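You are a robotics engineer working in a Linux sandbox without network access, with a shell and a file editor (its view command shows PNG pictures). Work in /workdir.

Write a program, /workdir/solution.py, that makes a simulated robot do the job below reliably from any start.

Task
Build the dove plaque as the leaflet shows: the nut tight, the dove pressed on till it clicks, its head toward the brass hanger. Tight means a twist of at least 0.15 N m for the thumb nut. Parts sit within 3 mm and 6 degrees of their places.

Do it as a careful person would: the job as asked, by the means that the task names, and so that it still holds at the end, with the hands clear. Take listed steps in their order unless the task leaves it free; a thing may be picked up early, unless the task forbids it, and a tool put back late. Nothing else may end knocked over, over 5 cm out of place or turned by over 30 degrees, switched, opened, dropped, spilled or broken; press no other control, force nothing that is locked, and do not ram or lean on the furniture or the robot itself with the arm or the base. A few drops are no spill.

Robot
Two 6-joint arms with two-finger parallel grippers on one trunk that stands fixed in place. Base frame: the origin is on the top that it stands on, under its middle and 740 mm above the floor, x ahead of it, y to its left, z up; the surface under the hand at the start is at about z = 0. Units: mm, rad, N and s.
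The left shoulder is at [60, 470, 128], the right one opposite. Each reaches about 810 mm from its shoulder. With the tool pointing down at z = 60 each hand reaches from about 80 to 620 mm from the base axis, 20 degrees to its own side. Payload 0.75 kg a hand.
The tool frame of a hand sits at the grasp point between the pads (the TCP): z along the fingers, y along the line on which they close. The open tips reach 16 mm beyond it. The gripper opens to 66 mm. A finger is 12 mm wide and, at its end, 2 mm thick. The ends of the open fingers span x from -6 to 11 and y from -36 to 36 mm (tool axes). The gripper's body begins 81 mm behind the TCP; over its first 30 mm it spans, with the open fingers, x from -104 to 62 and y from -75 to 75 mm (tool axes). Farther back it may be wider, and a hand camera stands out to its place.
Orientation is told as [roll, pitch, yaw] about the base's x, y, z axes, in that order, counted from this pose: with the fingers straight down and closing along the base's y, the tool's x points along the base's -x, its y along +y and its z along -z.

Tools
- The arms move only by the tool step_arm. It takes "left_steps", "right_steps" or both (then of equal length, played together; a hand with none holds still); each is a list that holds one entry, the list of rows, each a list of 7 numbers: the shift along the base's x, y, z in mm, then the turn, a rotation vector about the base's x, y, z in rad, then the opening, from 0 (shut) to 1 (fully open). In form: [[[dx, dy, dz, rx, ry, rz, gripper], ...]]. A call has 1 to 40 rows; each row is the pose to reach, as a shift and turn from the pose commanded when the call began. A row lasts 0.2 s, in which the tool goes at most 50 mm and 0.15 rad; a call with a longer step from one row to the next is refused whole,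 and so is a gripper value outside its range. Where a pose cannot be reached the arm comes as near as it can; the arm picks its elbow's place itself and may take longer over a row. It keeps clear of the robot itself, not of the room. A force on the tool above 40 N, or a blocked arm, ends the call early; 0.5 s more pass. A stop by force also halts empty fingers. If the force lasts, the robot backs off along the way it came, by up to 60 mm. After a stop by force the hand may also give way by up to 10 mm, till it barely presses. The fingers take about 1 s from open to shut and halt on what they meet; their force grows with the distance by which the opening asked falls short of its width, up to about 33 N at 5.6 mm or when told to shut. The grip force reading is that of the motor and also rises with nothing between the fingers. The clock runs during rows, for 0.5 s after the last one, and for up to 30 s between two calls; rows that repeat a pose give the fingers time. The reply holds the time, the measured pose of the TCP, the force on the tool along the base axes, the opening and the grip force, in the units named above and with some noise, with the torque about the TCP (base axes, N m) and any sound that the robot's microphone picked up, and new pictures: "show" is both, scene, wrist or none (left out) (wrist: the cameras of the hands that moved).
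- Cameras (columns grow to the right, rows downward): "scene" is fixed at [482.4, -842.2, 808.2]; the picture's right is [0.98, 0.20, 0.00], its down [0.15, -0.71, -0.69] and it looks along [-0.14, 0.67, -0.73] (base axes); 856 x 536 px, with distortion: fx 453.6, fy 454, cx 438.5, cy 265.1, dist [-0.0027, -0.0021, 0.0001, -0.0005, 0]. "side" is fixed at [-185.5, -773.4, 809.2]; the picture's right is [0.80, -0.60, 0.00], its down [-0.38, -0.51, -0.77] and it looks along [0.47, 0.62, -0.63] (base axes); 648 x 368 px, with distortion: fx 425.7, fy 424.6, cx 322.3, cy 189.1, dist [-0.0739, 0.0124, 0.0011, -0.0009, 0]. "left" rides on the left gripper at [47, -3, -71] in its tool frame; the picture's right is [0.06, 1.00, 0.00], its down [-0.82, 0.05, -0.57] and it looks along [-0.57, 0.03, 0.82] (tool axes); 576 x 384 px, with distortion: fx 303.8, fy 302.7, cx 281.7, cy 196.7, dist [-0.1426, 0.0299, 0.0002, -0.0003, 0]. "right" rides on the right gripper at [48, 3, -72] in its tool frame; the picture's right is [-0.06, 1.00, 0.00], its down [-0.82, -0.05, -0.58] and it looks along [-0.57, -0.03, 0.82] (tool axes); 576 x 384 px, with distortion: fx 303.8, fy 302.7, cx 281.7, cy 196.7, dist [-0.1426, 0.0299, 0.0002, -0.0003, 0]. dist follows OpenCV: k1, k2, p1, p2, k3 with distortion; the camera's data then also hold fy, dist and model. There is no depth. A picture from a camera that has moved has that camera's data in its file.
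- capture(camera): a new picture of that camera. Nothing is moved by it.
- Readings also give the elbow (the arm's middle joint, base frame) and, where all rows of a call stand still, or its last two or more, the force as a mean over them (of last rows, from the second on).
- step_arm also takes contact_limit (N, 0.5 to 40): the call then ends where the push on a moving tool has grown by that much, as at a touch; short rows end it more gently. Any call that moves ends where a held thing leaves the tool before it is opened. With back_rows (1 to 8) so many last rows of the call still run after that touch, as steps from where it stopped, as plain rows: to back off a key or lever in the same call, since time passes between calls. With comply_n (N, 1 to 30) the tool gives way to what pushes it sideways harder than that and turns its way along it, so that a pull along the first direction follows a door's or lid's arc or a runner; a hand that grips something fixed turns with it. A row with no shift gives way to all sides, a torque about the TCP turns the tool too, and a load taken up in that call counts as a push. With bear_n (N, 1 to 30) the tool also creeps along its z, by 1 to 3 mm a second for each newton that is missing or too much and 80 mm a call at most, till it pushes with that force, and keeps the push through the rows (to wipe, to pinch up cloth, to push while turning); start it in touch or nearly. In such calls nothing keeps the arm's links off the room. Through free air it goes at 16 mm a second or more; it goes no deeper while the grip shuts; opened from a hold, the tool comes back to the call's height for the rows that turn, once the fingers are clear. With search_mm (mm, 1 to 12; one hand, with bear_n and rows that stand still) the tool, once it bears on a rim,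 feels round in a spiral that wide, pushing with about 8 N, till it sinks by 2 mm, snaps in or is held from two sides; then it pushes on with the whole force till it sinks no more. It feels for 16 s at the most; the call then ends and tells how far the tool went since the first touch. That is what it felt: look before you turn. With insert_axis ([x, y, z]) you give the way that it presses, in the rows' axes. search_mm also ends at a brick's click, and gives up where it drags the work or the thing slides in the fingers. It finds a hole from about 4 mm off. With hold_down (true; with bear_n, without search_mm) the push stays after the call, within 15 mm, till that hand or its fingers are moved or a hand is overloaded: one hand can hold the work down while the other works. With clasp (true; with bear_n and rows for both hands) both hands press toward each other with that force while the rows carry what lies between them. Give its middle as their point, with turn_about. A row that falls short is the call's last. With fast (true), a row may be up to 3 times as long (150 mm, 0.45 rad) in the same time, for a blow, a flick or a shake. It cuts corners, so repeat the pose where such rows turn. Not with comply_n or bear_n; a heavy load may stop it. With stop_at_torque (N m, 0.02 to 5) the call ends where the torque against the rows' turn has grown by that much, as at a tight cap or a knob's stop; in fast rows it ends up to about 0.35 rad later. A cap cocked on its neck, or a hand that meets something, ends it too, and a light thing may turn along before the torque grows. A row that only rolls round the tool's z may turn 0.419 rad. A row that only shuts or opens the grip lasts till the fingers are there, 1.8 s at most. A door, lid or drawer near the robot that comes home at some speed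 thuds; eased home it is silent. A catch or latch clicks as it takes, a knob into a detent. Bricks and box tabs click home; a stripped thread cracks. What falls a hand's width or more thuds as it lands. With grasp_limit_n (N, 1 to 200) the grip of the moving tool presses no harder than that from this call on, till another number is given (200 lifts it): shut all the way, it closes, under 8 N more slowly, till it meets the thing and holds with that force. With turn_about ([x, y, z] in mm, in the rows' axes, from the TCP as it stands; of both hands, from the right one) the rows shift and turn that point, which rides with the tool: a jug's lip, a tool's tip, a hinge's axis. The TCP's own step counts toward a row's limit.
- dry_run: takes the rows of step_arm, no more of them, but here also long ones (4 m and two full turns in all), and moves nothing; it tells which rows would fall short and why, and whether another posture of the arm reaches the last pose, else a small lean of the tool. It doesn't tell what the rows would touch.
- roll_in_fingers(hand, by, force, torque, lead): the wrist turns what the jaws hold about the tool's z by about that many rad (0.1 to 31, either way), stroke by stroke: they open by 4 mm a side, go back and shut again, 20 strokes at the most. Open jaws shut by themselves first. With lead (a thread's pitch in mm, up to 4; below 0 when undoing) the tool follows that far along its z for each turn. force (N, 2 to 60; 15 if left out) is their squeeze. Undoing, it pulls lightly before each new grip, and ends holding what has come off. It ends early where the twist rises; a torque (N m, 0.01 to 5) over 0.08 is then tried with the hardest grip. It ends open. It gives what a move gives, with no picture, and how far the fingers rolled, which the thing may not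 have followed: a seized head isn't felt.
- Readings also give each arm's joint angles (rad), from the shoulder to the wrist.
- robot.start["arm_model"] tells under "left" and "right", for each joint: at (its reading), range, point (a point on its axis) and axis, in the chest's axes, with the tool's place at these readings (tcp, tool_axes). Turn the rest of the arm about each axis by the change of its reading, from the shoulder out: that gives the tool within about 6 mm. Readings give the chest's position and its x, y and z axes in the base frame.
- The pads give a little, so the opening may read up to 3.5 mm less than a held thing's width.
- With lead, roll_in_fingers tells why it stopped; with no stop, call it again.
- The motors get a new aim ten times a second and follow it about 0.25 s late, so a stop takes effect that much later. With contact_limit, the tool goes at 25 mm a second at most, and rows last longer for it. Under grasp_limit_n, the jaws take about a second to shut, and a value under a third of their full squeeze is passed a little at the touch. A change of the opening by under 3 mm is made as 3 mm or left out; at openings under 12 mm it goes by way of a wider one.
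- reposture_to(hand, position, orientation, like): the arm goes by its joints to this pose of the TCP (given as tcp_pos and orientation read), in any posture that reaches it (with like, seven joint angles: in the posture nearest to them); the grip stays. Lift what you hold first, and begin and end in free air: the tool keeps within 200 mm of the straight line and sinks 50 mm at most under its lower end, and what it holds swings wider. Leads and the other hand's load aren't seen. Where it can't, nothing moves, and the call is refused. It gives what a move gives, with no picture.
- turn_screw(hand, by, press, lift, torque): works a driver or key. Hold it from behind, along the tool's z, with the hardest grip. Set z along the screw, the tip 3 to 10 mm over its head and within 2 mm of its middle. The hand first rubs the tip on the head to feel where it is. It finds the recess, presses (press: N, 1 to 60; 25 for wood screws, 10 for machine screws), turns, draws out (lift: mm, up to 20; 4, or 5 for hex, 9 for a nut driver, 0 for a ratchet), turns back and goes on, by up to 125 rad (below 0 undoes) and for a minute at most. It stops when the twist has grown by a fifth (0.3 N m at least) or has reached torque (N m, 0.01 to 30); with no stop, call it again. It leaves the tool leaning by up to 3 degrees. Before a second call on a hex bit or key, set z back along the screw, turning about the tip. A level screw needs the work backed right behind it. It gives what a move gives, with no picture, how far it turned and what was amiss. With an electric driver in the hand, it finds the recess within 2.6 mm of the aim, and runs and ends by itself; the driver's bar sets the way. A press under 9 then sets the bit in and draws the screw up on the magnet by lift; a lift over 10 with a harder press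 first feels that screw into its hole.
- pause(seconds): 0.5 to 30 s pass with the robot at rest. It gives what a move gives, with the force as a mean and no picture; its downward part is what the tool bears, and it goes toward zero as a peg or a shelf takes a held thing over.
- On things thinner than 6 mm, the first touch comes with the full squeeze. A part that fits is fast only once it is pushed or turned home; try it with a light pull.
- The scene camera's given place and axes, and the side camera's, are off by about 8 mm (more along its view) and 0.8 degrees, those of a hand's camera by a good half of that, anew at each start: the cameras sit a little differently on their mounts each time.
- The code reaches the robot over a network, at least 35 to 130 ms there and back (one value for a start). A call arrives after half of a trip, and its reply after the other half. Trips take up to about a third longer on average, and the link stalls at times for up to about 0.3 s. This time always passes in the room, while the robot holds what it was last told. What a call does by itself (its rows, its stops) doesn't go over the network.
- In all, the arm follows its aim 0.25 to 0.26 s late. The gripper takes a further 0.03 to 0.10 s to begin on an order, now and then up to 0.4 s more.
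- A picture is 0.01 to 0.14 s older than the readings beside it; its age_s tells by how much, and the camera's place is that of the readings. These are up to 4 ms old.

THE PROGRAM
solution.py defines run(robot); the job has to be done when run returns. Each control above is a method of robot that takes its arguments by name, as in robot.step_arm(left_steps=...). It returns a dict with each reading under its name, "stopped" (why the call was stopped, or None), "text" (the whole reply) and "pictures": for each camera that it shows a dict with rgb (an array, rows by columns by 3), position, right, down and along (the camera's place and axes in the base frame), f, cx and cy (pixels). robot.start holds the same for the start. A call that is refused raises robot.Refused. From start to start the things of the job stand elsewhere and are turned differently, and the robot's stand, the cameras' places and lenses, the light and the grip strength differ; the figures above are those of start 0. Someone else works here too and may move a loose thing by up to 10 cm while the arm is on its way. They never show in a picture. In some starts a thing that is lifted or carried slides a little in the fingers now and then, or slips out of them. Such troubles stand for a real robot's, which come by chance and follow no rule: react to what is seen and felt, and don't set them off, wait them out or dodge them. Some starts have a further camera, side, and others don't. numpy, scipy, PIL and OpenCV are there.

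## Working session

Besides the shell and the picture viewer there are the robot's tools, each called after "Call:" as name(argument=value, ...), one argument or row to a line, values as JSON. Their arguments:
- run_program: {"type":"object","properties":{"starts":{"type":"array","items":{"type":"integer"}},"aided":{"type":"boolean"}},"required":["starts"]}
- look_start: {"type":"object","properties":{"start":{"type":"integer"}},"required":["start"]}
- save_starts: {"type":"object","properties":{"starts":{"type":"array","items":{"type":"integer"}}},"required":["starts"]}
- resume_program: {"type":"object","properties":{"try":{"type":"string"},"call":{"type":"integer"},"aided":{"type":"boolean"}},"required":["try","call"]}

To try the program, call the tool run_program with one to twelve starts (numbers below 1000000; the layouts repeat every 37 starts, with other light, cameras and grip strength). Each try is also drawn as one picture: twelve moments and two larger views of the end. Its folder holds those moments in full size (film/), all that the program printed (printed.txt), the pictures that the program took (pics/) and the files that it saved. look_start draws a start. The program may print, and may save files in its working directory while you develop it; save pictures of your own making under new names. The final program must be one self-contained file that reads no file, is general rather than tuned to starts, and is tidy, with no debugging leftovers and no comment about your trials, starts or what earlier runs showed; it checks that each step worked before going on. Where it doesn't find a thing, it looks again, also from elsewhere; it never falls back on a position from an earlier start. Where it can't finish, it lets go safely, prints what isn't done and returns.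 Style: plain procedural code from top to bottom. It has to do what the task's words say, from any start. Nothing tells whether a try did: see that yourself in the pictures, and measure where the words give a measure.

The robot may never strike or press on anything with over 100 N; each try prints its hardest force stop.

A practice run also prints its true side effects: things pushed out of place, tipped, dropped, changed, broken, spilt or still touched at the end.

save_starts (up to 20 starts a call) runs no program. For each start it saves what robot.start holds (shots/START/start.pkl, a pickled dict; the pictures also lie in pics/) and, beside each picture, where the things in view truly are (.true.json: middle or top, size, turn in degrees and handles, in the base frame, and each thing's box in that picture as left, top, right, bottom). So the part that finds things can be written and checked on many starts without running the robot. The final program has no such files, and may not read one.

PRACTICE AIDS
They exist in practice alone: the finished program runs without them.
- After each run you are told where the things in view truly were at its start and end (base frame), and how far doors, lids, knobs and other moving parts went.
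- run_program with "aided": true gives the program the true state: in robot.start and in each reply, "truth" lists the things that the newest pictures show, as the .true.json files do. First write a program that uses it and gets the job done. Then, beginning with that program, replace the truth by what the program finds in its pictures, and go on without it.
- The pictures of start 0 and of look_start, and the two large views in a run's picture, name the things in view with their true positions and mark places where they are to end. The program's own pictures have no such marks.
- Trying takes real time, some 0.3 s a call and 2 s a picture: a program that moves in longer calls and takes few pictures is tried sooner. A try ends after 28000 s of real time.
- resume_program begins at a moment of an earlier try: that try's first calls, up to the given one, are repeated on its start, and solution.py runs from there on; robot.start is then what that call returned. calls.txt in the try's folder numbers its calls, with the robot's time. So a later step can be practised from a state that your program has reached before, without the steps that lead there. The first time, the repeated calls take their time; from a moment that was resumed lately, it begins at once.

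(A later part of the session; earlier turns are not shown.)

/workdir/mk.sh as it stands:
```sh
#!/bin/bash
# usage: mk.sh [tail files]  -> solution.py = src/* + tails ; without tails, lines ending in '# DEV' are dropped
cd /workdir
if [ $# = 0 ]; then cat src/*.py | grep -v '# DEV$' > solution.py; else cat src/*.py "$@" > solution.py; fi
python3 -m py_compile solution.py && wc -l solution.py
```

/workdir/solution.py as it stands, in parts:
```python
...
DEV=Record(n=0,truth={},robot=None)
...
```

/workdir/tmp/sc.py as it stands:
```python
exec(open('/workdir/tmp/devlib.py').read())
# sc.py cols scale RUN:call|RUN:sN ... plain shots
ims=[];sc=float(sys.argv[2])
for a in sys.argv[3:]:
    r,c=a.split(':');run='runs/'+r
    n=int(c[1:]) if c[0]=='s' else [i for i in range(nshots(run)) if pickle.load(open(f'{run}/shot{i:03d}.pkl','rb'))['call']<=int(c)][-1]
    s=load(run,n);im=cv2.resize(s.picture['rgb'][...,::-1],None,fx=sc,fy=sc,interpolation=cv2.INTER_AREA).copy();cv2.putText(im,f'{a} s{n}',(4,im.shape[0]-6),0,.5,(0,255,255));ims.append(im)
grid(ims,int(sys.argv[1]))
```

```bash
cd /workdir && ./mk.sh && cp solution.py old/final_v2.py && awk '/^CK 99 /{p=1} /^CK 3[0-9][0-9] /{p=0} p' runs/068_start3002/log.txt | grep -v -E "^  (plate|askew.*share 0\.[0-5])" | cut -c1-150 | sed -E 's/ +/ /g' | head -50; python3 tmp/sc.py 3 0.6 068_start3002:158 068_start3002:198 068_start3002:237 2>&1 | tail -2
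```

```text
2103 solution.py
CK 99 0 t 202.4
survey [('long', 0.94), ('long', 0.94), ('long', 0.93), ('long', 0.89), ('long', 0.87), ('nut', 0.95), ('shor', 0.94), ('shor', 0.92), ('disc', 0.92),
 askew long ray 50 share 0.85 n 210 tilt 0.01 toned 1.00 [348.9 507.52 5.48] TRUE long z 6.0 tilt 0 r 455.7
CK 138 0 t 269.6
take short ray left [75.44 9.58 0. 0. 0. 1.85] [-3.99 -2.96 0.12 -0.06 0.3 0.4 ] call 151
 see short ray 52 share 1.00 n 108 [-0.34 -0.57 0.28 -0.01 -0.39 -0.56]
 fingers [np.float64(19.5), np.float64(19.5)]
 SHORT 154 rm can: row 2 (row 2: the arm would meet the robot's body; short by 19.0 mm and 0.017 rad)
 SHORT 156 e arm can: row 3 (row 3: the arm would meet the robot's body; short by 3.0 mm and 0.0 rad)
 SHORT 157 e arm can: row 3 (row 3: the arm would meet the robot's body; short by 4.0 mm and 0.0 rad)
 SHORT 158 e arm can: row 3 (row 3: the arm would meet the robot's body; short by 4.0 mm and 0.0 rad)
 SHORT 159 arm can: row 2 (row 2: the arm would meet the robot's body; short by 4.0 mm and 0.017 rad)
 SHORT 160 arm can: row 3 (row 3: the arm would meet the robot's body; short by 7.0 mm and 0.017 rad)
 down [-1.79 -1.1 7.24] reach 420 5.3
MISHAP the fingers did not get down round the thing call 164
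Trying again, because the fingers did not get down round the thing.
CK 164 0 t 292.1
survey [('long', 0.98), ('long', 0.96), ('long', 0.95), ('long', 0.93), ('long', 0.91), ('nut', 0.97), ('long', 0.86), ('shor', 0.93), ('shor', 0.92),
CK 191 0 t 327.4
take short ray left [76.84 8.21 0. 0. 0. 1.86] [-4.52 -1.06 0.12 -0.02 0.3 0.14] call 193
 see short ray 66 share 1.00 n 108 [ 1.57 0.39 0.26 0.01 -0.4 -6.84]
 fingers [np.float64(17.5), np.float64(17.5)]
 SHORT 196 rm can: row 2 (row 2: the arm would meet the robot's body; short by 24.0 mm and 0.017 rad)
 SHORT 197 e arm can: row 2 (row 2: the arm would meet the robot's body; short by 4.0 mm and 0.0 rad)
 SHORT 199 arm can: row 4 (row 4: the arm would meet the robot's body; short by 6.0 mm and 0.017 rad)
 SHORT 200 arm can: row 3 (row 3: the arm would meet the robot's body; short by 6.0 mm and 0.017 rad)
 down [ 1.15 -3.05 15.63] reach 420 5.3
MISHAP the fingers did not get down round the thing call 204
Trying again, because the fingers did not get down round the thing.
CK 204 0 t 352.1
survey [('long', 0.98), ('long', 0.97), ('long', 0.96), ('long', 0.91), ('long', 0.9), ('long', 0.9), ('nut', 0.95), ('shor', 0.95), ('shor', 0.92), (
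CK 230 0 t 381.8
take short ray left [76.05 9.4 0. 0. 0. 1.85] [-4.52 -1.06 0.12 -0.02 0.3 0.14] call 232
 see short ray 80 share 1.00 n 108 [-0.03 0.01 0.05 -0.02 -0.01 4.36]
 fingers [np.float64(17.5), np.float64(17.5)]
 SHORT 235 rm can: row 2 (row 2: the arm would meet the robot's body; short by 26.0 mm and 0.017 rad)
 SHORT 236 e arm can: row 2 (row 2: the arm would meet the robot's body; short by 7.0 mm and 0.0 rad)
 SHORT 237 e arm can: row 3 (row 3: the arm would meet the robot's body; short by 4.0 mm and 0.0 rad)
 SHORT 238 arm can: row 1 (row 1: the arm would meet the robot's body; short by 5.0 mm and 0.017 rad)
 SHORT 239 e arm can: row 2 (row 2: the arm would meet the robot's body; short by 3.0 mm and 0.0 rad)
 down [ 0.36 -6.73 23.52] reach 421 3.0
MISHAP the fingers did not get down round the thing call 243
Trying again, because the fingers did not get down round the thing.
CK 243 0 t 403.9
survey [('long', 0.95), ('long', 0.94), ('long', 0.94), ('long', 0.93), ('long', 0.91), ('shor', 0.94), ('shor', 0.93), ('nut', 0.92), ('disc', 0.92),
 askew long ray 95 share 0.90 n 345 tilt 0.04 toned 1.00 [348.65 507.3 5.4 ] TRUE long z 6.0 tilt 0 r 455.7
CK 277 0 t 457.8
take short ray left [75.65 9.3 0. 0. 0. 1.85] [-7.2 -1.44 1. -0.03 0.5 0.14] call 286
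 see short ray 98 share 1.00 n 108 [ 0.36 -0.23 0.24 0.04 -0.33 3.08]
 fingers [np.float64(17.5), np.float64(17.5)]
```

View /workdir/tmp/a.png

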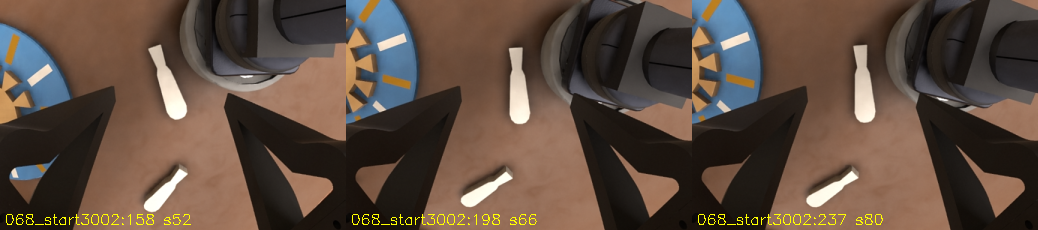

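```bash
cd /workdir && cmp solution.py old/final_v2.py && grep -c "DEV\|truth\|pickle" solution.py; grep -n "print(" solution.py | cut -c1-150; ls runs shots | grep -c "60[0-9][0-9]"
```

```text
0
1946:            print(f"The nut takes a twist of {torque:.2f} N m.")
2001:    print("The dove has clicked." if has_clicked(arm) else "No click was heard, but the dove holds against a pull.")
2073:            print(f"Trying again, because {mishap}.")
2090:            print("While taking the hands clear:", mishap)
2100:        print("The plaque is built.")
2102:        print(f"Stopped, because {reason}. Not done:", "; ".join(undone(table)) or "the dove's place is not confirmed")
0
```

Call:
run_program(
  starts=[6011,6013,6015,6017,6019,6021,6023,6025,6027,6029,6032,6034],
)

```text
start 6011: the program ran to its end; ended at 2093 s after 1051 calls; force stops 0; side effects: none; picture: runs/069_start6011/film.png
truly, at the start (base frame, mm): back plate middle [412.0, -1.0, 31.0], turned -99.0 degrees; long ray middle [280.0, 191.0, 6.0], turned 30.0 degrees; long ray middle [364.0, 283.0, 6.0], turned -8.0 degrees; long ray middle [220.0, 318.0, 6.0], turned 56.0 degrees; long ray middle [539.0, 144.0, 6.0], turned 18.0 degrees; long ray middle [401.0, 173.0, 6.0], turned -10.0 degrees; long ray middle [566.0, 233.0, 6.0], turned -1.0 degrees; short ray middle [359.0, -203.0, 6.0], turned 66.0 degrees; short ray middle [483.0, -151.0, 6.0], turned -164.0 degrees; short ray middle [227.0, -208.0, 6.0], turned 108.0 degrees; short ray middle [208.0, -451.0, 6.0], turned 82.0 degrees; short ray middle [197.0, 18.0, 6.0], turned 60.0 degrees; short ray middle [527.0, -533.0, 6.0], turned 18.0 degrees; clamp disc middle [329.0, -361.0, 9.0], turned -168.0 degrees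; thumb nut middle [475.0, -256.0, 6.0], turned -46.0 degrees; wooden dove middle [541.0, 408.0, 9.0], turned -57.0 degrees
truly, at the end (base frame, mm): back plate middle [254.0, -24.0, 31.0], turned -101.0 degrees; long ray middle [216.0, -106.0, 15.0], turned -101.0 degrees; long ray middle [150.0, -49.0, 15.0], turned -161.0 degrees; long ray middle [299.0, -77.0, 15.0], turned -41.0 degrees; long ray middle [315.0, 8.0, 15.0], turned 18.0 degrees; long ray middle [250.0, 66.0, 15.0], turned 79.0 degrees; long ray middle [166.0, 37.0, 15.0], turned 140.0 degrees; short ray middle [256.0, -87.0, 15.0], turned -71.0 degrees; short ray middle [209.0, 48.0, 15.0], turned 110.0 degrees; short ray middle [279.0, 34.0, 15.0], turned 50.0 degrees; short ray middle [303.0, -33.0, 15.0], turned -9.0 degrees; short ray middle [162.0, -6.0, 15.0], turned 169.0 degrees; short ray middle [186.0, -74.0, 15.0], turned -131.0 degrees; clamp disc middle [232.0, -20.0, 30.0], turned -125.0 degrees; thumb nut middle [233.0, -20.0, 44.0], turned -19.0 degrees; wooden dove middle [230.0, -19.0, 62.0], turned -101.0 degrees
Trying again, because the long ray cannot be put in as it is held.
Trying again, because the long ray does not lie flat in its slot.
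Trying again, because the left arm was stopped: stopped in row 40 (left hand): the held thing left the tool; the commanded pose is now the measured one.
Trying again, because the fingers did not shut on the long ray.
Trying again, because the long ray does not lie flat in its slot.
The nut takes a twist of 0.27 N m.
Trying again, because the dove cannot be put on as it is held.
The dove has clicked.
The plaque is built.

start 6013: the program ran to its end; ended at 1758 s after 932 calls; force stops 0; side effects: none; picture: runs/069_start6013/film.png
truly, at the start (base frame, mm): back plate middle [386.0, 37.0, 31.0], turned 79.0 degrees; long ray middle [178.0, 124.0, 6.0], turned -38.0 degrees; long ray middle [219.0, 218.0, 6.0], turned 5.0 degrees; long ray middle [261.0, 313.0, 6.0], turned -7.0 degrees; long ray middle [432.0, 187.0, 6.0], turned 3.0 degrees; long ray middle [385.0, 298.0, 6.0], turned -101.0 degrees; long ray middle [488.0, 376.0, 6.0], turned 137.0 degrees; short ray middle [241.0, -423.0, 6.0], turned -6.0 degrees; short ray middle [195.0, -239.0, 6.0], turned 67.0 degrees; short ray middle [122.0, -313.0, 6.0], turned -54.0 degrees; short ray middle [566.0, -310.0, 6.0], turned 129.0 degrees; short ray middle [277.0, -160.0, 6.0], turned 69.0 degrees; short ray middle [340.0, -245.0, 6.0], turned 102.0 degrees; clamp disc middle [450.0, -385.0, 9.0], turned 89.0 degrees; thumb nut middle [485.0, -152.0, 6.0], turned 50.0 degrees; wooden dove middle [266.0, 453.0, 9.0], turned -16.0 degrees
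truly, at the end (base frame, mm): back plate middle [197.0, 6.0, 31.0], turned 79.0 degrees; long ray middle [201.0, -84.0, 15.0], turned -101.0 degrees; long ray middle [136.0, -27.0, 15.0], turned -160.0 degrees; long ray middle [236.0, 87.0, 15.0], turned 79.0 degrees; long ray middle [153.0, 60.0, 15.0], turned 139.0 degrees; long ray middle [301.0, 29.0, 15.0], turned 19.0 degrees; long ray middle [284.0, -56.0, 15.0], turned -42.0 degrees; short ray middle [288.0, -12.0, 15.0], turned -11.0 degrees; short ray middle [171.0, -53.0, 15.0], turned -131.0 degrees; short ray middle [265.0, 56.0, 15.0], turned 49.0 degrees; short ray middle [196.0, 69.0, 15.0], turned 109.0 degrees; short ray middle [242.0, -66.0, 15.0], turned -71.0 degrees; short ray middle [148.0, 16.0, 15.0], turned 169.0 degrees; clamp disc middle [218.0, 1.0, 30.0], turned 136.0 degrees; thumb nut middle [218.0, 2.0, 44.0], turned 58.0 degrees; wooden dove middle [221.0, 1.0, 62.0], turned 79.0 degrees
Trying again, because the left arm was stopped: stopped in row 6 (left hand): the held thing left the tool; the commanded pose is now the measured one.
Trying again, because the long ray does not lie flat in its slot.
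Trying again, because the long ray does not lie flat in its slot.
The nut takes a twist of 0.28 N m.
The dove has clicked.
The plaque is built.

start 6015: the program ran to its end; ended at 1992 s after 1036 calls; force stops 0; side effects: none; picture: runs/069_start6015/film.png
truly, at the start (base frame, mm): back plate middle [370.0, -193.0, 31.0], turned -3.0 degrees; long ray middle [222.0, 10.0, 6.0], turned 82.0 degrees; long ray middle [379.0, 5.0, 6.0], turned -38.0 degrees; long ray middle [236.0, 119.0, 6.0], turned -169.0 degrees; long ray middle [376.0, 136.0, 6.0], turned 33.0 degrees; long ray middle [515.0, 26.0, 6.0], turned -92.0 degrees; long ray middle [174.0, 252.0, 6.0], turned -34.0 degrees; short ray middle [361.0, -392.0, 6.0], turned 21.0 degrees; short ray middle [174.0, -114.0, 6.0], turned -80.0 degrees; short ray middle [197.0, -192.0, 6.0], turned -2.0 degrees; short ray middle [195.0, -260.0, 6.0], turned -135.0 degrees; short ray middle [454.0, -561.0, 6.0], turned -150.0 degrees; short ray middle [159.0, -374.0, 6.0], turned 86.0 degrees; clamp disc middle [265.0, -562.0, 9.0], turned 150.0 degrees; thumb nut middle [285.0, -353.0, 6.0], turned -147.0 degrees; wooden dove middle [459.0, 288.0, 9.0], turned -100.0 degrees
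truly, at the end (base frame, mm): back plate middle [203.0, 23.0, 31.0], turned 18.0 degrees; long ray middle [127.0, -25.0, 15.0], turned -162.0 degrees; long ray middle [145.0, 60.0, 15.0], turned 138.0 degrees; long ray middle [293.0, 30.0, 15.0], turned 19.0 degrees; long ray middle [228.0, 87.0, 15.0], turned 78.0 degrees; long ray middle [276.0, -56.0, 15.0], turned -40.0 degrees; long ray middle [193.0, -84.0, 15.0], turned -100.0 degrees; short ray middle [188.0, 71.0, 15.0], turned 108.0 degrees; short ray middle [280.0, -13.0, 15.0], turned -12.0 degrees; short ray middle [233.0, -66.0, 15.0], turned -72.0 degrees; short ray middle [139.0, 17.0, 15.0], turned 169.0 degrees; short ray middle [162.0, -51.0, 15.0], turned -132.0 degrees; short ray middle [258.0, 55.0, 15.0], turned 49.0 degrees; clamp disc middle [209.0, 2.0, 30.0], turned -114.0 degrees; thumb nut middle [210.0, 2.0, 44.0], turned -108.0 degrees; wooden dove middle [211.0, 0.0, 62.0], turned 18.0 degrees
Trying again, because the left arm was stopped: stopped in row 9 (left hand): the held thing left the tool; the commanded pose is now the measured one.
Trying again, because the short ray is not in its slot.
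Trying again, because the right arm was stopped: stopped in row 24 (right hand): the held thing left the tool; the commanded pose is now the measured one.
The nut takes a twist of 0.29 N m.
The dove has clicked.
The plaque is built.

start 6017: the program ran to its end; ended at 1916 s after 952 calls; force stops 0; side effects: none; picture: runs/069_start6017/film.png
truly, at the start (base frame, mm): back plate middle [338.0, -24.0, 31.0], turned -103.0 degrees; long ray middle [217.0, 195.0, 6.0], turned 105.0 degrees; long ray middle [632.0, 249.0, 6.0], turned 23.0 degrees; long ray middle [246.0, 304.0, 6.0], turned -32.0 degrees; long ray middle [388.0, 147.0, 6.0], turned -33.0 degrees; long ray middle [501.0, 186.0, 6.0], turned -14.0 degrees; long ray middle [499.0, 286.0, 6.0], turned -16.0 degrees; short ray middle [134.0, 29.0, 6.0], turned -89.0 degrees; short ray middle [110.0, -101.0, 6.0], turned 142.0 degrees; short ray middle [101.0, -257.0, 6.0], turned 166.0 degrees; short ray middle [200.0, -274.0, 6.0], turned -47.0 degrees; short ray middle [396.0, -253.0, 6.0], turned -109.0 degrees; short ray middle [151.0, -366.0, 6.0], turned 173.0 degrees; clamp disc middle [365.0, -440.0, 9.0], turned 126.0 degrees; thumb nut middle [305.0, -215.0, 6.0], turned -162.0 degrees; wooden dove middle [323.0, 429.0, 9.0], turned -114.0 degrees
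truly, at the end (base frame, mm): back plate middle [236.0, -1.0, 31.0], turned -103.0 degrees; long ray middle [196.0, -81.0, 15.0], turned -103.0 degrees; long ray middle [279.0, -55.0, 15.0], turned -43.0 degrees; long ray middle [298.0, 30.0, 15.0], turned 18.0 degrees; long ray middle [234.0, 90.0, 15.0], turned 78.0 degrees; long ray middle [131.0, -22.0, 15.0], turned -163.0 degrees; long ray middle [151.0, 64.0, 15.0], turned 137.0 degrees; short ray middle [145.0, 20.0, 15.0], turned 167.0 degrees; short ray middle [263.0, 57.0, 15.0], turned 47.0 degrees; short ray middle [167.0, -48.0, 15.0], turned -133.0 degrees; short ray middle [194.0, 73.0, 15.0], turned 107.0 degrees; short ray middle [236.0, -64.0, 15.0], turned -73.0 degrees; short ray middle [285.0, -12.0, 15.0], turned -13.0 degrees; clamp disc middle [215.0, 4.0, 30.0], turned -175.0 degrees; thumb nut middle [215.0, 4.0, 44.0], turned -148.0 degrees; wooden dove middle [213.0, 5.0, 62.0], turned -103.0 degrees
Trying again, because the fingers did not shut on the short ray.
Trying again, because the long ray does not lie flat in its slot.
Trying again, because the long ray does not lie flat in its slot.
Trying again, because the right arm was stopped: stopped in row 6 (right hand): the held thing left the tool; the commanded pose is now the measured one.
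The nut takes a twist of 0.28 N m.
The dove has clicked.
The plaque is built.

start 6019: the program ran to its end; ended at 1341 s after 719 calls; force stops 0; side effects: none; picture: runs/069_start6019/film.png
truly, at the start (base frame, mm): back plate middle [378.0, -95.0, 31.0], turned -85.0 degrees; long ray middle [126.0, -70.0, 6.0], turned -80.0 degrees; long ray middle [247.0, 61.0, 6.0], turned 53.0 degrees; long ray middle [223.0, 251.0, 6.0], turned 66.0 degrees; long ray middle [458.0, 117.0, 6.0], turned -84.0 degrees; long ray middle [387.0, 87.0, 6.0], turned -87.0 degrees; long ray middle [366.0, 178.0, 6.0], turned -176.0 degrees; short ray middle [206.0, -253.0, 6.0], turned 89.0 degrees; short ray middle [274.0, -342.0, 6.0], turned -11.0 degrees; short ray middle [283.0, -438.0, 6.0], turned 21.0 degrees; short ray middle [340.0, -237.0, 6.0], turned -9.0 degrees; short ray middle [339.0, -516.0, 6.0], turned -125.0 degrees; short ray middle [392.0, -309.0, 6.0], turned 3.0 degrees; clamp disc middle [524.0, -441.0, 9.0], turned -75.0 degrees; thumb nut middle [158.0, -380.0, 6.0], turned -83.0 degrees; wooden dove middle [495.0, 320.0, 9.0], turned -61.0 degrees
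truly, at the end (base frame, mm): back plate middle [246.0, -8.0, 31.0], turned -97.0 degrees; long ray middle [144.0, -39.0, 15.0], turned -157.0 degrees; long ray middle [213.0, -92.0, 15.0], turned -97.0 degrees; long ray middle [236.0, 82.0, 15.0], turned 82.0 degrees; long ray middle [305.0, 28.0, 15.0], turned 22.0 degrees; long ray middle [294.0, -58.0, 15.0], turned -38.0 degrees; long ray middle [155.0, 48.0, 15.0], turned 143.0 degrees; short ray middle [197.0, 61.0, 15.0], turned 112.0 degrees; short ray middle [295.0, -14.0, 15.0], turned -7.0 degrees; short ray middle [181.0, -62.0, 15.0], turned -127.0 degrees; short ray middle [252.0, -71.0, 15.0], turned -67.0 degrees; short ray middle [153.0, 4.0, 15.0], turned 173.0 degrees; short ray middle [268.0, 51.0, 15.0], turned 52.0 degrees; clamp disc middle [224.0, -5.0, 30.0], turned 6.0 degrees; thumb nut middle [224.0, -5.0, 44.0], turned -72.0 degrees; wooden dove middle [222.0, -5.0, 62.0], turned -97.0 degrees
The nut takes a twist of 0.28 N m.
The dove has clicked.
The plaque is built.

start 6021: the program ran to its end; ended at 1804 s after 980 calls; force stops 0; side effects: none; picture: runs/069_start6021/film.png
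truly, at the start (base frame, mm): back plate middle [236.0, -13.0, 31.0], turned -102.0 degrees; long ray middle [48.0, 105.0, 6.0], turned -145.0 degrees; long ray middle [80.0, 329.0, 6.0], turned -26.0 degrees; long ray middle [235.0, 318.0, 6.0], turned 1.0 degrees; long ray middle [369.0, 138.0, 6.0], turned -150.0 degrees; long ray middle [401.0, 325.0, 6.0], turned -36.0 degrees; long ray middle [281.0, 254.0, 6.0], turned 177.0 degrees; short ray middle [340.0, -177.0, 6.0], turned -18.0 degrees; short ray middle [-44.0, -158.0, 6.0], turned -52.0 degrees; short ray middle [325.0, -451.0, 6.0], turned 83.0 degrees; short ray middle [252.0, -186.0, 6.0], turned 105.0 degrees; short ray middle [33.0, -346.0, 6.0], turned -11.0 degrees; short ray middle [472.0, -285.0, 6.0], turned 2.0 degrees; clamp disc middle [209.0, -371.0, 9.0], turned 97.0 degrees; thumb nut middle [160.0, -248.0, 6.0], turned -113.0 degrees; wooden dove middle [446.0, 464.0, 9.0], turned 23.0 degrees
truly, at the end (base frame, mm): back plate middle [228.0, -5.0, 31.0], turned -101.0 degrees; long ray middle [273.0, -58.0, 15.0], turned -41.0 degrees; long ray middle [290.0, 27.0, 15.0], turned 18.0 degrees; long ray middle [140.0, 57.0, 15.0], turned 139.0 degrees; long ray middle [190.0, -86.0, 15.0], turned -101.0 degrees; long ray middle [224.0, 85.0, 15.0], turned 78.0 degrees; long ray middle [124.0, -29.0, 15.0], turned -161.0 degrees; short ray middle [277.0, -14.0, 15.0], turned -11.0 degrees; short ray middle [230.0, -68.0, 15.0], turned -71.0 degrees; short ray middle [160.0, -54.0, 15.0], turned -131.0 degrees; short ray middle [183.0, 67.0, 15.0], turned 109.0 degrees; short ray middle [254.0, 53.0, 15.0], turned 48.0 degrees; short ray middle [137.0, 13.0, 15.0], turned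 169.0 degrees; clamp disc middle [207.0, -1.0, 30.0], turned 142.0 degrees; thumb nut middle [207.0, -1.0, 44.0], turned -125.0 degrees; wooden dove middle [204.0, 0.0, 62.0], turned -101.0 degrees
Trying again, because the fingers did not shut on the short ray.
Trying again, because the short ray cannot be reached.
Trying again, because the fingers did not get down round the thing.
The nut takes a twist of 0.27 N m.
The dove has clicked.
The plaque is built.

start 6023: the program ran to its end; ended at 1713 s after 885 calls; force stops 0; side effects: none; picture: runs/069_start6023/film.png
truly, at the start (base frame, mm): back plate middle [320.0, -53.0, 31.0], turned -104.0 degrees; long ray middle [565.0, 207.0, 6.0], turned 59.0 degrees; long ray middle [199.0, 211.0, 6.0], turned -19.0 degrees; long ray middle [220.0, 322.0, 6.0], turned 63.0 degrees; long ray middle [443.0, 62.0, 6.0], turned 1.0 degrees; long ray middle [328.0, 119.0, 6.0], turned -154.0 degrees; long ray middle [441.0, 179.0, 6.0], turned -25.0 degrees; short ray middle [327.0, -386.0, 6.0], turned -14.0 degrees; short ray middle [208.0, -168.0, 6.0], turned -170.0 degrees; short ray middle [286.0, -279.0, 6.0], turned -129.0 degrees; short ray middle [114.0, -10.0, 6.0], turned -73.0 degrees; short ray middle [211.0, -435.0, 6.0], turned 28.0 degrees; short ray middle [122.0, -260.0, 6.0], turned 50.0 degrees; clamp disc middle [400.0, -515.0, 9.0], turned 132.0 degrees; thumb nut middle [301.0, -197.0, 6.0], turned 169.0 degrees; wooden dove middle [392.0, 399.0, 9.0], turned 16.0 degrees
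truly, at the end (base frame, mm): back plate middle [238.0, 1.0, 31.0], turned -103.0 degrees; long ray middle [300.0, 32.0, 15.0], turned 18.0 degrees; long ray middle [152.0, 65.0, 15.0], turned 137.0 degrees; long ray middle [198.0, -80.0, 15.0], turned -102.0 degrees; long ray middle [133.0, -20.0, 15.0], turned -163.0 degrees; long ray middle [281.0, -53.0, 15.0], turned -42.0 degrees; long ray middle [236.0, 91.0, 15.0], turned 77.0 degrees; short ray middle [265.0, 59.0, 15.0], turned 48.0 degrees; short ray middle [239.0, -63.0, 15.0], turned -72.0 degrees; short ray middle [168.0, -47.0, 15.0], turned -132.0 degrees; short ray middle [147.0, 21.0, 15.0], turned 167.0 degrees; short ray middle [195.0, 75.0, 15.0], turned 107.0 degrees; short ray middle [286.0, -9.0, 15.0], turned -13.0 degrees; clamp disc middle [217.0, 6.0, 30.0], turned -158.0 degrees; thumb nut middle [216.0, 6.0, 44.0], turned 178.0 degrees; wooden dove middle [214.0, 6.0, 62.0], turned -103.0 degrees
Trying again, because the long ray does not lie flat in its slot.
Trying again, because the short ray cannot be put in as it is held.
The nut takes a twist of 0.27 N m.
The dove has clicked.
The plaque is built.

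start 6025: the program ran to its end; ended at 1713 s after 929 calls; force stops 0; side effects: none; picture: runs/069_start6025/film.png
truly, at the start (base frame, mm): back plate middle [350.0, -81.0, 31.0], turned -98.0 degrees; long ray middle [309.0, 191.0, 6.0], turned -41.0 degrees; long ray middle [137.0, 64.0, 6.0], turned 137.0 degrees; long ray middle [383.0, 450.0, 6.0], turned -4.0 degrees; long ray middle [436.0, 92.0, 6.0], turned -2.0 degrees; long ray middle [577.0, 160.0, 6.0], turned -136.0 degrees; long ray middle [302.0, 93.0, 6.0], turned -25.0 degrees; short ray middle [247.0, -219.0, 6.0], turned -121.0 degrees; short ray middle [238.0, -377.0, 6.0], turned -111.0 degrees; short ray middle [98.0, -304.0, 6.0], turned -160.0 degrees; short ray middle [407.0, -252.0, 6.0], turned 18.0 degrees; short ray middle [315.0, -551.0, 6.0], turned -88.0 degrees; short ray middle [319.0, -329.0, 6.0], turned -150.0 degrees; clamp disc middle [429.0, -451.0, 9.0], turned 172.0 degrees; thumb nut middle [272.0, -465.0, 6.0], turned -179.0 degrees; wooden dove middle [381.0, 313.0, 9.0], turned -15.0 degrees
truly, at the end (base frame, mm): back plate middle [245.0, -6.0, 31.0], turned -101.0 degrees; long ray middle [240.0, 84.0, 15.0], turned 79.0 degrees; long ray middle [141.0, -31.0, 15.0], turned -160.0 degrees; long ray middle [306.0, 27.0, 15.0], turned 19.0 degrees; long ray middle [208.0, -88.0, 15.0], turned -100.0 degrees; long ray middle [289.0, -60.0, 15.0], turned -43.0 degrees; long ray middle [157.0, 55.0, 15.0], turned 139.0 degrees; short ray middle [294.0, -15.0, 15.0], turned -10.0 degrees; short ray middle [247.0, -69.0, 15.0], turned -71.0 degrees; short ray middle [270.0, 52.0, 15.0], turned 49.0 degrees; short ray middle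 [154.0, 12.0, 15.0], turned 169.0 degrees; short ray middle [200.0, 66.0, 15.0], turned 109.0 degrees; short ray middle [177.0, -56.0, 15.0], turned -130.0 degrees; clamp disc middle [224.0, -2.0, 30.0], turned -128.0 degrees; thumb nut middle [224.0, -2.0, 44.0], turned -122.0 degrees; wooden dove middle [221.0, -1.0, 62.0], turned -101.0 degrees
Trying again, because the right arm was stopped: stopped in row 6 (right hand): the held thing left the tool; the commanded pose is now the measured one.
Trying again, because the right arm was stopped: stopped in row 9 (right hand): the held thing left the tool; the commanded pose is now the measured one.
Trying again, because the nut is missing.
The nut takes a twist of 0.28 N m.
The dove has clicked.
The plaque is built.

start 6027: the program ran to its end; ended at 1469 s after 783 calls; force stops 0; side effects: none; picture: runs/069_start6027/film.png
truly, at the start (base frame, mm): back plate middle [236.0, 3.0, 31.0], turned 24.0 degrees; long ray middle [330.0, 318.0, 6.0], turned -166.0 degrees; long ray middle [192.0, 183.0, 6.0], turned 16.0 degrees; long ray middle [94.0, 258.0, 6.0], turned -5.0 degrees; long ray middle [416.0, 96.0, 6.0], turned 13.0 degrees; long ray middle [311.0, 246.0, 6.0], turned -13.0 degrees; long ray middle [445.0, 222.0, 6.0], turned 89.0 degrees; short ray middle [322.0, -266.0, 6.0], turned -147.0 degrees; short ray middle [122.0, -277.0, 6.0], turned -7.0 degrees; short ray middle [582.0, -350.0, 6.0], turned -79.0 degrees; short ray middle [433.0, -267.0, 6.0], turned 56.0 degrees; short ray middle [420.0, 12.0, 6.0], turned 126.0 degrees; short ray middle [425.0, -163.0, 6.0], turned 162.0 degrees; clamp disc middle [464.0, -464.0, 9.0], turned -40.0 degrees; thumb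 nut middle [515.0, -316.0, 6.0], turned -63.0 degrees; wooden dove middle [251.0, 423.0, 9.0], turned 67.0 degrees
truly, at the end (base frame, mm): back plate middle [210.0, 19.0, 31.0], turned 20.0 degrees; long ray middle [300.0, 29.0, 15.0], turned 20.0 degrees; long ray middle [203.0, -88.0, 15.0], turned -99.0 degrees; long ray middle [151.0, 55.0, 15.0], turned 140.0 degrees; long ray middle [136.0, -31.0, 15.0], turned -160.0 degrees; long ray middle [233.0, 85.0, 15.0], turned 80.0 degrees; long ray middle [285.0, -57.0, 15.0], turned -40.0 degrees; short ray middle [264.0, 54.0, 15.0], turned 50.0 degrees; short ray middle [288.0, -13.0, 15.0], turned -9.0 degrees; short ray middle [172.0, -56.0, 15.0], turned -131.0 degrees; short ray middle [243.0, -68.0, 15.0], turned -70.0 degrees; short ray middle [147.0, 11.0, 15.0], turned 170.0 degrees; short ray middle [194.0, 66.0, 15.0], turned 109.0 degrees; clamp disc middle [218.0, -2.0, 30.0], turned 32.0 degrees; thumb nut middle [218.0, -1.0, 44.0], turned -23.0 degrees; wooden dove middle [219.0, -4.0, 62.0], turned 20.0 degrees
The nut takes a twist of 0.29 N m.
The dove has clicked.
The plaque is built.

start 6029: the program ran to its end; ended at 1478 s after 808 calls; force stops 0; side effects: none; picture: runs/069_start6029/film.png
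truly, at the start (base frame, mm): back plate middle [377.0, -27.0, 31.0], turned -90.0 degrees; long ray middle [244.0, 123.0, 6.0], turned 9.0 degrees; long ray middle [280.0, 364.0, 6.0], turned 3.0 degrees; long ray middle [215.0, 29.0, 6.0], turned -84.0 degrees; long ray middle [358.0, 300.0, 6.0], turned 6.0 degrees; long ray middle [429.0, 199.0, 6.0], turned 166.0 degrees; long ray middle [404.0, 124.0, 6.0], turned -9.0 degrees; short ray middle [438.0, -167.0, 6.0], turned 175.0 degrees; short ray middle [204.0, -328.0, 6.0], turned -39.0 degrees; short ray middle [288.0, -368.0, 6.0], turned -88.0 degrees; short ray middle [204.0, -105.0, 6.0], turned -52.0 degrees; short ray middle [445.0, -228.0, 6.0], turned 7.0 degrees; short ray middle [302.0, -179.0, 6.0], turned -177.0 degrees; clamp disc middle [469.0, -373.0, 9.0], turned -116.0 degrees; thumb nut middle [246.0, -264.0, 6.0], turned 180.0 degrees; wooden dove middle [438.0, 411.0, 9.0], turned -63.0 degrees
truly, at the end (base frame, mm): back plate middle [236.0, 1.0, 31.0], turned -98.0 degrees; long ray middle [295.0, 37.0, 15.0], turned 22.0 degrees; long ray middle [201.0, -82.0, 15.0], turned -98.0 degrees; long ray middle [228.0, 91.0, 15.0], turned 81.0 degrees; long ray middle [145.0, 58.0, 15.0], turned 142.0 degrees; long ray middle [283.0, -50.0, 15.0], turned -38.0 degrees; long ray middle [133.0, -28.0, 15.0], turned -158.0 degrees; short ray middle [258.0, 60.0, 15.0], turned 52.0 degrees; short ray middle [241.0, -63.0, 15.0], turned -68.0 degrees; short ray middle [143.0, 15.0, 15.0], turned 171.0 degrees; short ray middle [285.0, -6.0, 15.0], turned -8.0 degrees; short ray middle [188.0, 71.0, 15.0], turned 111.0 degrees; short ray middle [169.0, -51.0, 15.0], turned -129.0 degrees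; clamp disc middle [214.0, 5.0, 30.0], turned -70.0 degrees; wooden dove middle [212.0, 5.0, 62.0], turned -99.0 degrees
Trying again, because the right arm was stopped: stopped in row 11 (right hand): the held thing left the tool; the commanded pose is now the measured one.
The nut takes a twist of 0.28 N m.
The dove has clicked.
The plaque is built.

start 6032: the program ran to its end; ended at 1576 s after 809 calls; force stops 0; side effects: none; picture: runs/069_start6032/film.png
truly, at the start (base frame, mm): back plate middle [412.0, -43.0, 31.0], turned -80.0 degrees; long ray middle [234.0, 1.0, 6.0], turned 116.0 degrees; long ray middle [183.0, 351.0, 6.0], turned 171.0 degrees; long ray middle [238.0, 162.0, 6.0], turned 179.0 degrees; long ray middle [406.0, 108.0, 6.0], turned 8.0 degrees; long ray middle [405.0, 198.0, 6.0], turned -151.0 degrees; long ray middle [434.0, 286.0, 6.0], turned 18.0 degrees; short ray middle [327.0, -260.0, 6.0], turned -59.0 degrees; short ray middle [424.0, -315.0, 6.0], turned 83.0 degrees; short ray middle [425.0, -228.0, 6.0], turned 173.0 degrees; short ray middle [549.0, -257.0, 6.0], turned 54.0 degrees; short ray middle [212.0, -209.0, 6.0], turned 157.0 degrees; short ray middle [262.0, -418.0, 6.0], turned -140.0 degrees; clamp disc middle [558.0, -398.0, 9.0], turned -139.0 degrees; thumb nut middle [592.0, -516.0, 6.0], turned 97.0 degrees; wooden dove middle [406.0, 432.0, 9.0], turned -116.0 degrees
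truly, at the end (base frame, mm): back plate middle [226.0, -5.0, 31.0], turned -99.0 degrees; long ray middle [189.0, -88.0, 15.0], turned -99.0 degrees; long ray middle [219.0, 85.0, 15.0], turned 80.0 degrees; long ray middle [285.0, 29.0, 15.0], turned 20.0 degrees; long ray middle [136.0, 55.0, 15.0], turned 140.0 degrees; long ray middle [272.0, -57.0, 15.0], turned -39.0 degrees; long ray middle [122.0, -33.0, 15.0], turned -159.0 degrees; short ray middle [274.0, -13.0, 15.0], turned -9.0 degrees; short ray middle [158.0, -56.0, 15.0], turned -130.0 degrees; short ray middle [249.0, 55.0, 15.0], turned 52.0 degrees; short ray middle [133.0, 11.0, 15.0], turned 170.0 degrees; short ray middle [229.0, -68.0, 15.0], turned -69.0 degrees; short ray middle [179.0, 66.0, 15.0], turned 109.0 degrees; clamp disc middle [203.0, -1.0, 30.0], turned -68.0 degrees; thumb nut middle [204.0, -2.0, 44.0], turned 149.0 degrees; wooden dove middle [202.0, -1.0, 62.0], turned -99.0 degrees
Trying again, because the fingers did not shut on the long ray.
The nut takes a twist of 0.26 N m.
The dove has clicked.
The plaque is built.

start 6034: the program ran to its end; ended at 1535 s after 793 calls; force stops 0; side effects: none; picture: runs/069_start6034/film.png
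truly, at the start (base frame, mm): back plate middle [371.0, -60.0, 31.0], turned -76.0 degrees; long ray middle [346.0, 133.0, 6.0], turned 5.0 degrees; long ray middle [126.0, 149.0, 6.0], turned -27.0 degrees; long ray middle [431.0, 95.0, 6.0], turned -164.0 degrees; long ray middle [163.0, -53.0, 6.0], turned -107.0 degrees; long ray middle [353.0, 192.0, 6.0], turned 10.0 degrees; long ray middle [300.0, 282.0, 6.0], turned -1.0 degrees; short ray middle [210.0, -216.0, 6.0], turned -58.0 degrees; short ray middle [421.0, -196.0, 6.0], turned 2.0 degrees; short ray middle [354.0, -498.0, 6.0], turned 137.0 degrees; short ray middle [181.0, -421.0, 6.0], turned -94.0 degrees; short ray middle [282.0, -341.0, 6.0], turned -15.0 degrees; short ray middle [379.0, -336.0, 6.0], turned 83.0 degrees; clamp disc middle [661.0, -425.0, 9.0], turned 24.0 degrees; thumb nut middle [448.0, -448.0, 6.0], turned 8.0 degrees; wooden dove middle [103.0, 303.0, 9.0], turned -149.0 degrees
truly, at the end (base frame, mm): back plate middle [246.0, -4.0, 31.0], turned -98.0 degrees; long ray middle [293.0, -54.0, 15.0], turned -38.0 degrees; long ray middle [143.0, -34.0, 15.0], turned -158.0 degrees; long ray middle [212.0, -87.0, 15.0], turned -98.0 degrees; long ray middle [156.0, 53.0, 15.0], turned 142.0 degrees; long ray middle [237.0, 86.0, 15.0], turned 82.0 degrees; long ray middle [305.0, 32.0, 15.0], turned 22.0 degrees; short ray middle [180.0, -57.0, 15.0], turned -128.0 degrees; short ray middle [251.0, -67.0, 15.0], turned -68.0 degrees; short ray middle [154.0, 10.0, 15.0], turned 172.0 degrees; short ray middle [269.0, 55.0, 15.0], turned 51.0 degrees; short ray middle [295.0, -11.0, 15.0], turned -8.0 degrees; short ray middle [198.0, 66.0, 15.0], turned 112.0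 degrees; clamp disc middle [224.0, -1.0, 30.0], turned 97.0 degrees; thumb nut middle [224.0, -1.0, 44.0], turned 68.0 degrees; wooden dove middle [222.0, 0.0, 62.0], turned -98.0 degrees
Trying again, because the short ray cannot be reached.
The nut takes a twist of 0.29 N m.
The dove has clicked.
The plaque is built.
```

```bash
cd /workdir && cmp solution.py old/final_v2.py && echo same && wc -l solution.py && ls runs | tail -14 && ls runs/069_start6029 runs/069_start6029/film && cat runs/069_start6029/printed.txt && ls runs/069_start6029/pics | tail -30; grep -n -i -E "truth|open\(|DEV|pickle|np\.load|imread|imwrite" solution.py
```

```text
same
2103 solution.py
068_start3031
068_start5001
069_start6011
069_start6013
069_start6015
069_start6017
069_start6019
069_start6021
069_start6023
069_start6025
069_start6027
069_start6029
069_start6032
069_start6034
runs/069_start6029:
calls.txt
film
film.png
pics
printed.txt
solution.py

runs/069_start6029/film:
00_0s.png
01_40s.png
02_103s.png
03_162s.png
04_236s.png
05_336s.png
06_530s.png
07_735s.png
08_910s.png
09_1075s.png
10_1331s.png
11_1478s.png
Trying again, because the right arm was stopped: stopped in row 11 (right hand): the held thing left the tool; the commanded pose is now the measured one.
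The nut takes a twist of 0.28 N m.
The dove has clicked.
The plaque is built.
654_right.json
654_right.png
656_right.json
656_right.png
668_right.json
668_right.png
680_right.json
680_right.png
694_right.json
694_right.png
708_right.json
708_right.png
721_right.json
721_right.png
734_right.json
734_right.png
772_right.json
772_right.png
807_right.json
807_right.png
836_right.json
836_right.png
839_left.json
839_left.png
849_left.json
849_left.png
855_left.json
855_left.png
865_left.json
865_left.png
```

View /workdir/runs/069_start6029/film.png

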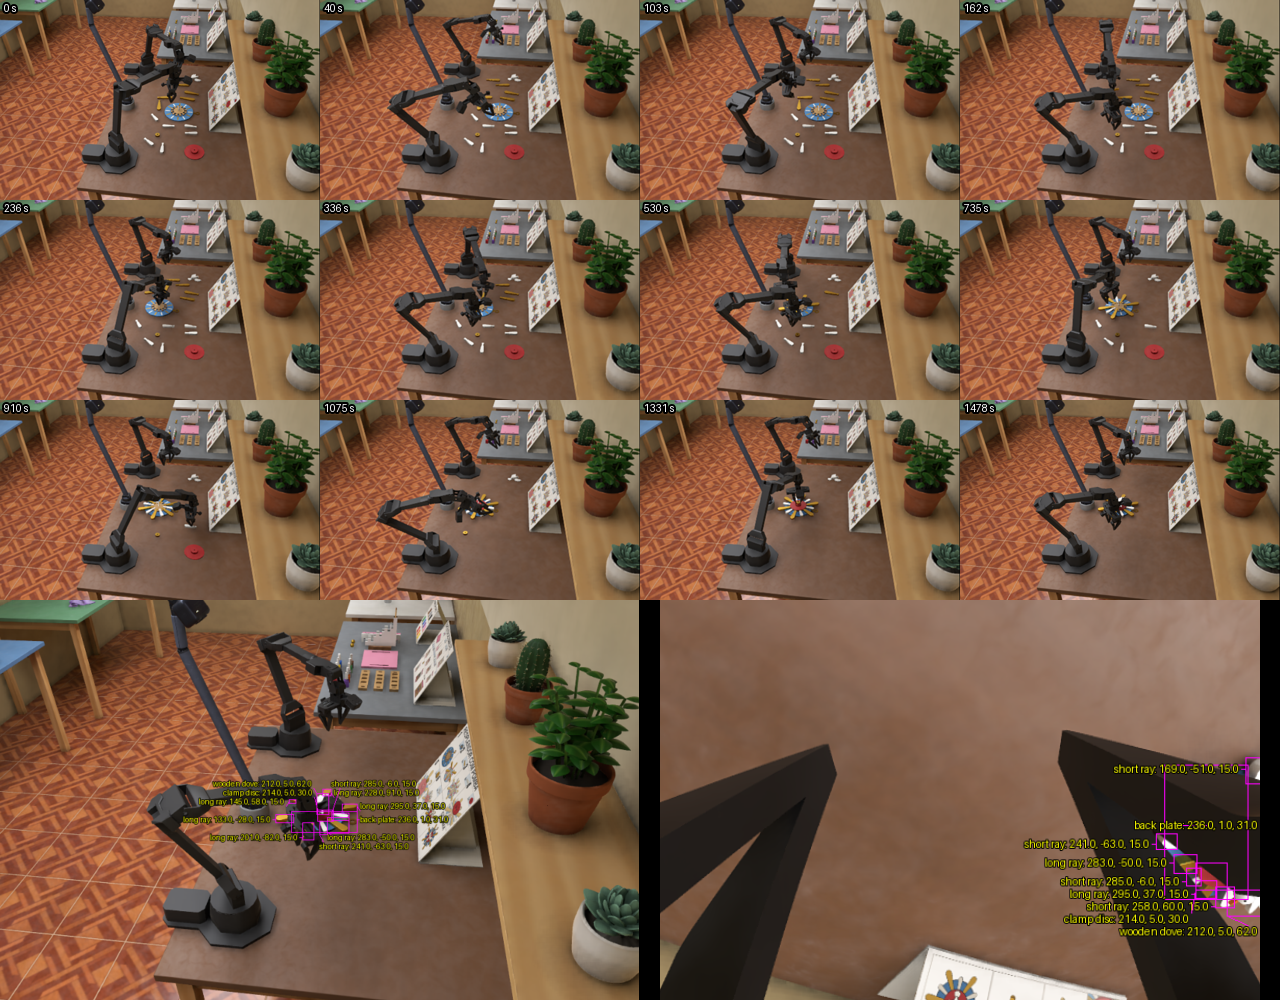

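```bash
cd /workdir && python3 -c "
from PIL import Image
d='runs/069_start6029/pics/'
n=['772_right','807_right','836_right','849_left','855_left','865_left']
W=Image.new('RGB',(576*3,384*2))
for i,k in enumerate(n):
    W.paste(Image.open(d+k+'.png').convert('RGB').resize((576,384)),(576*(i%3),384*(i//3)))
W.save('/tmp/last6029.png')
"
```

```text
(no output)
```

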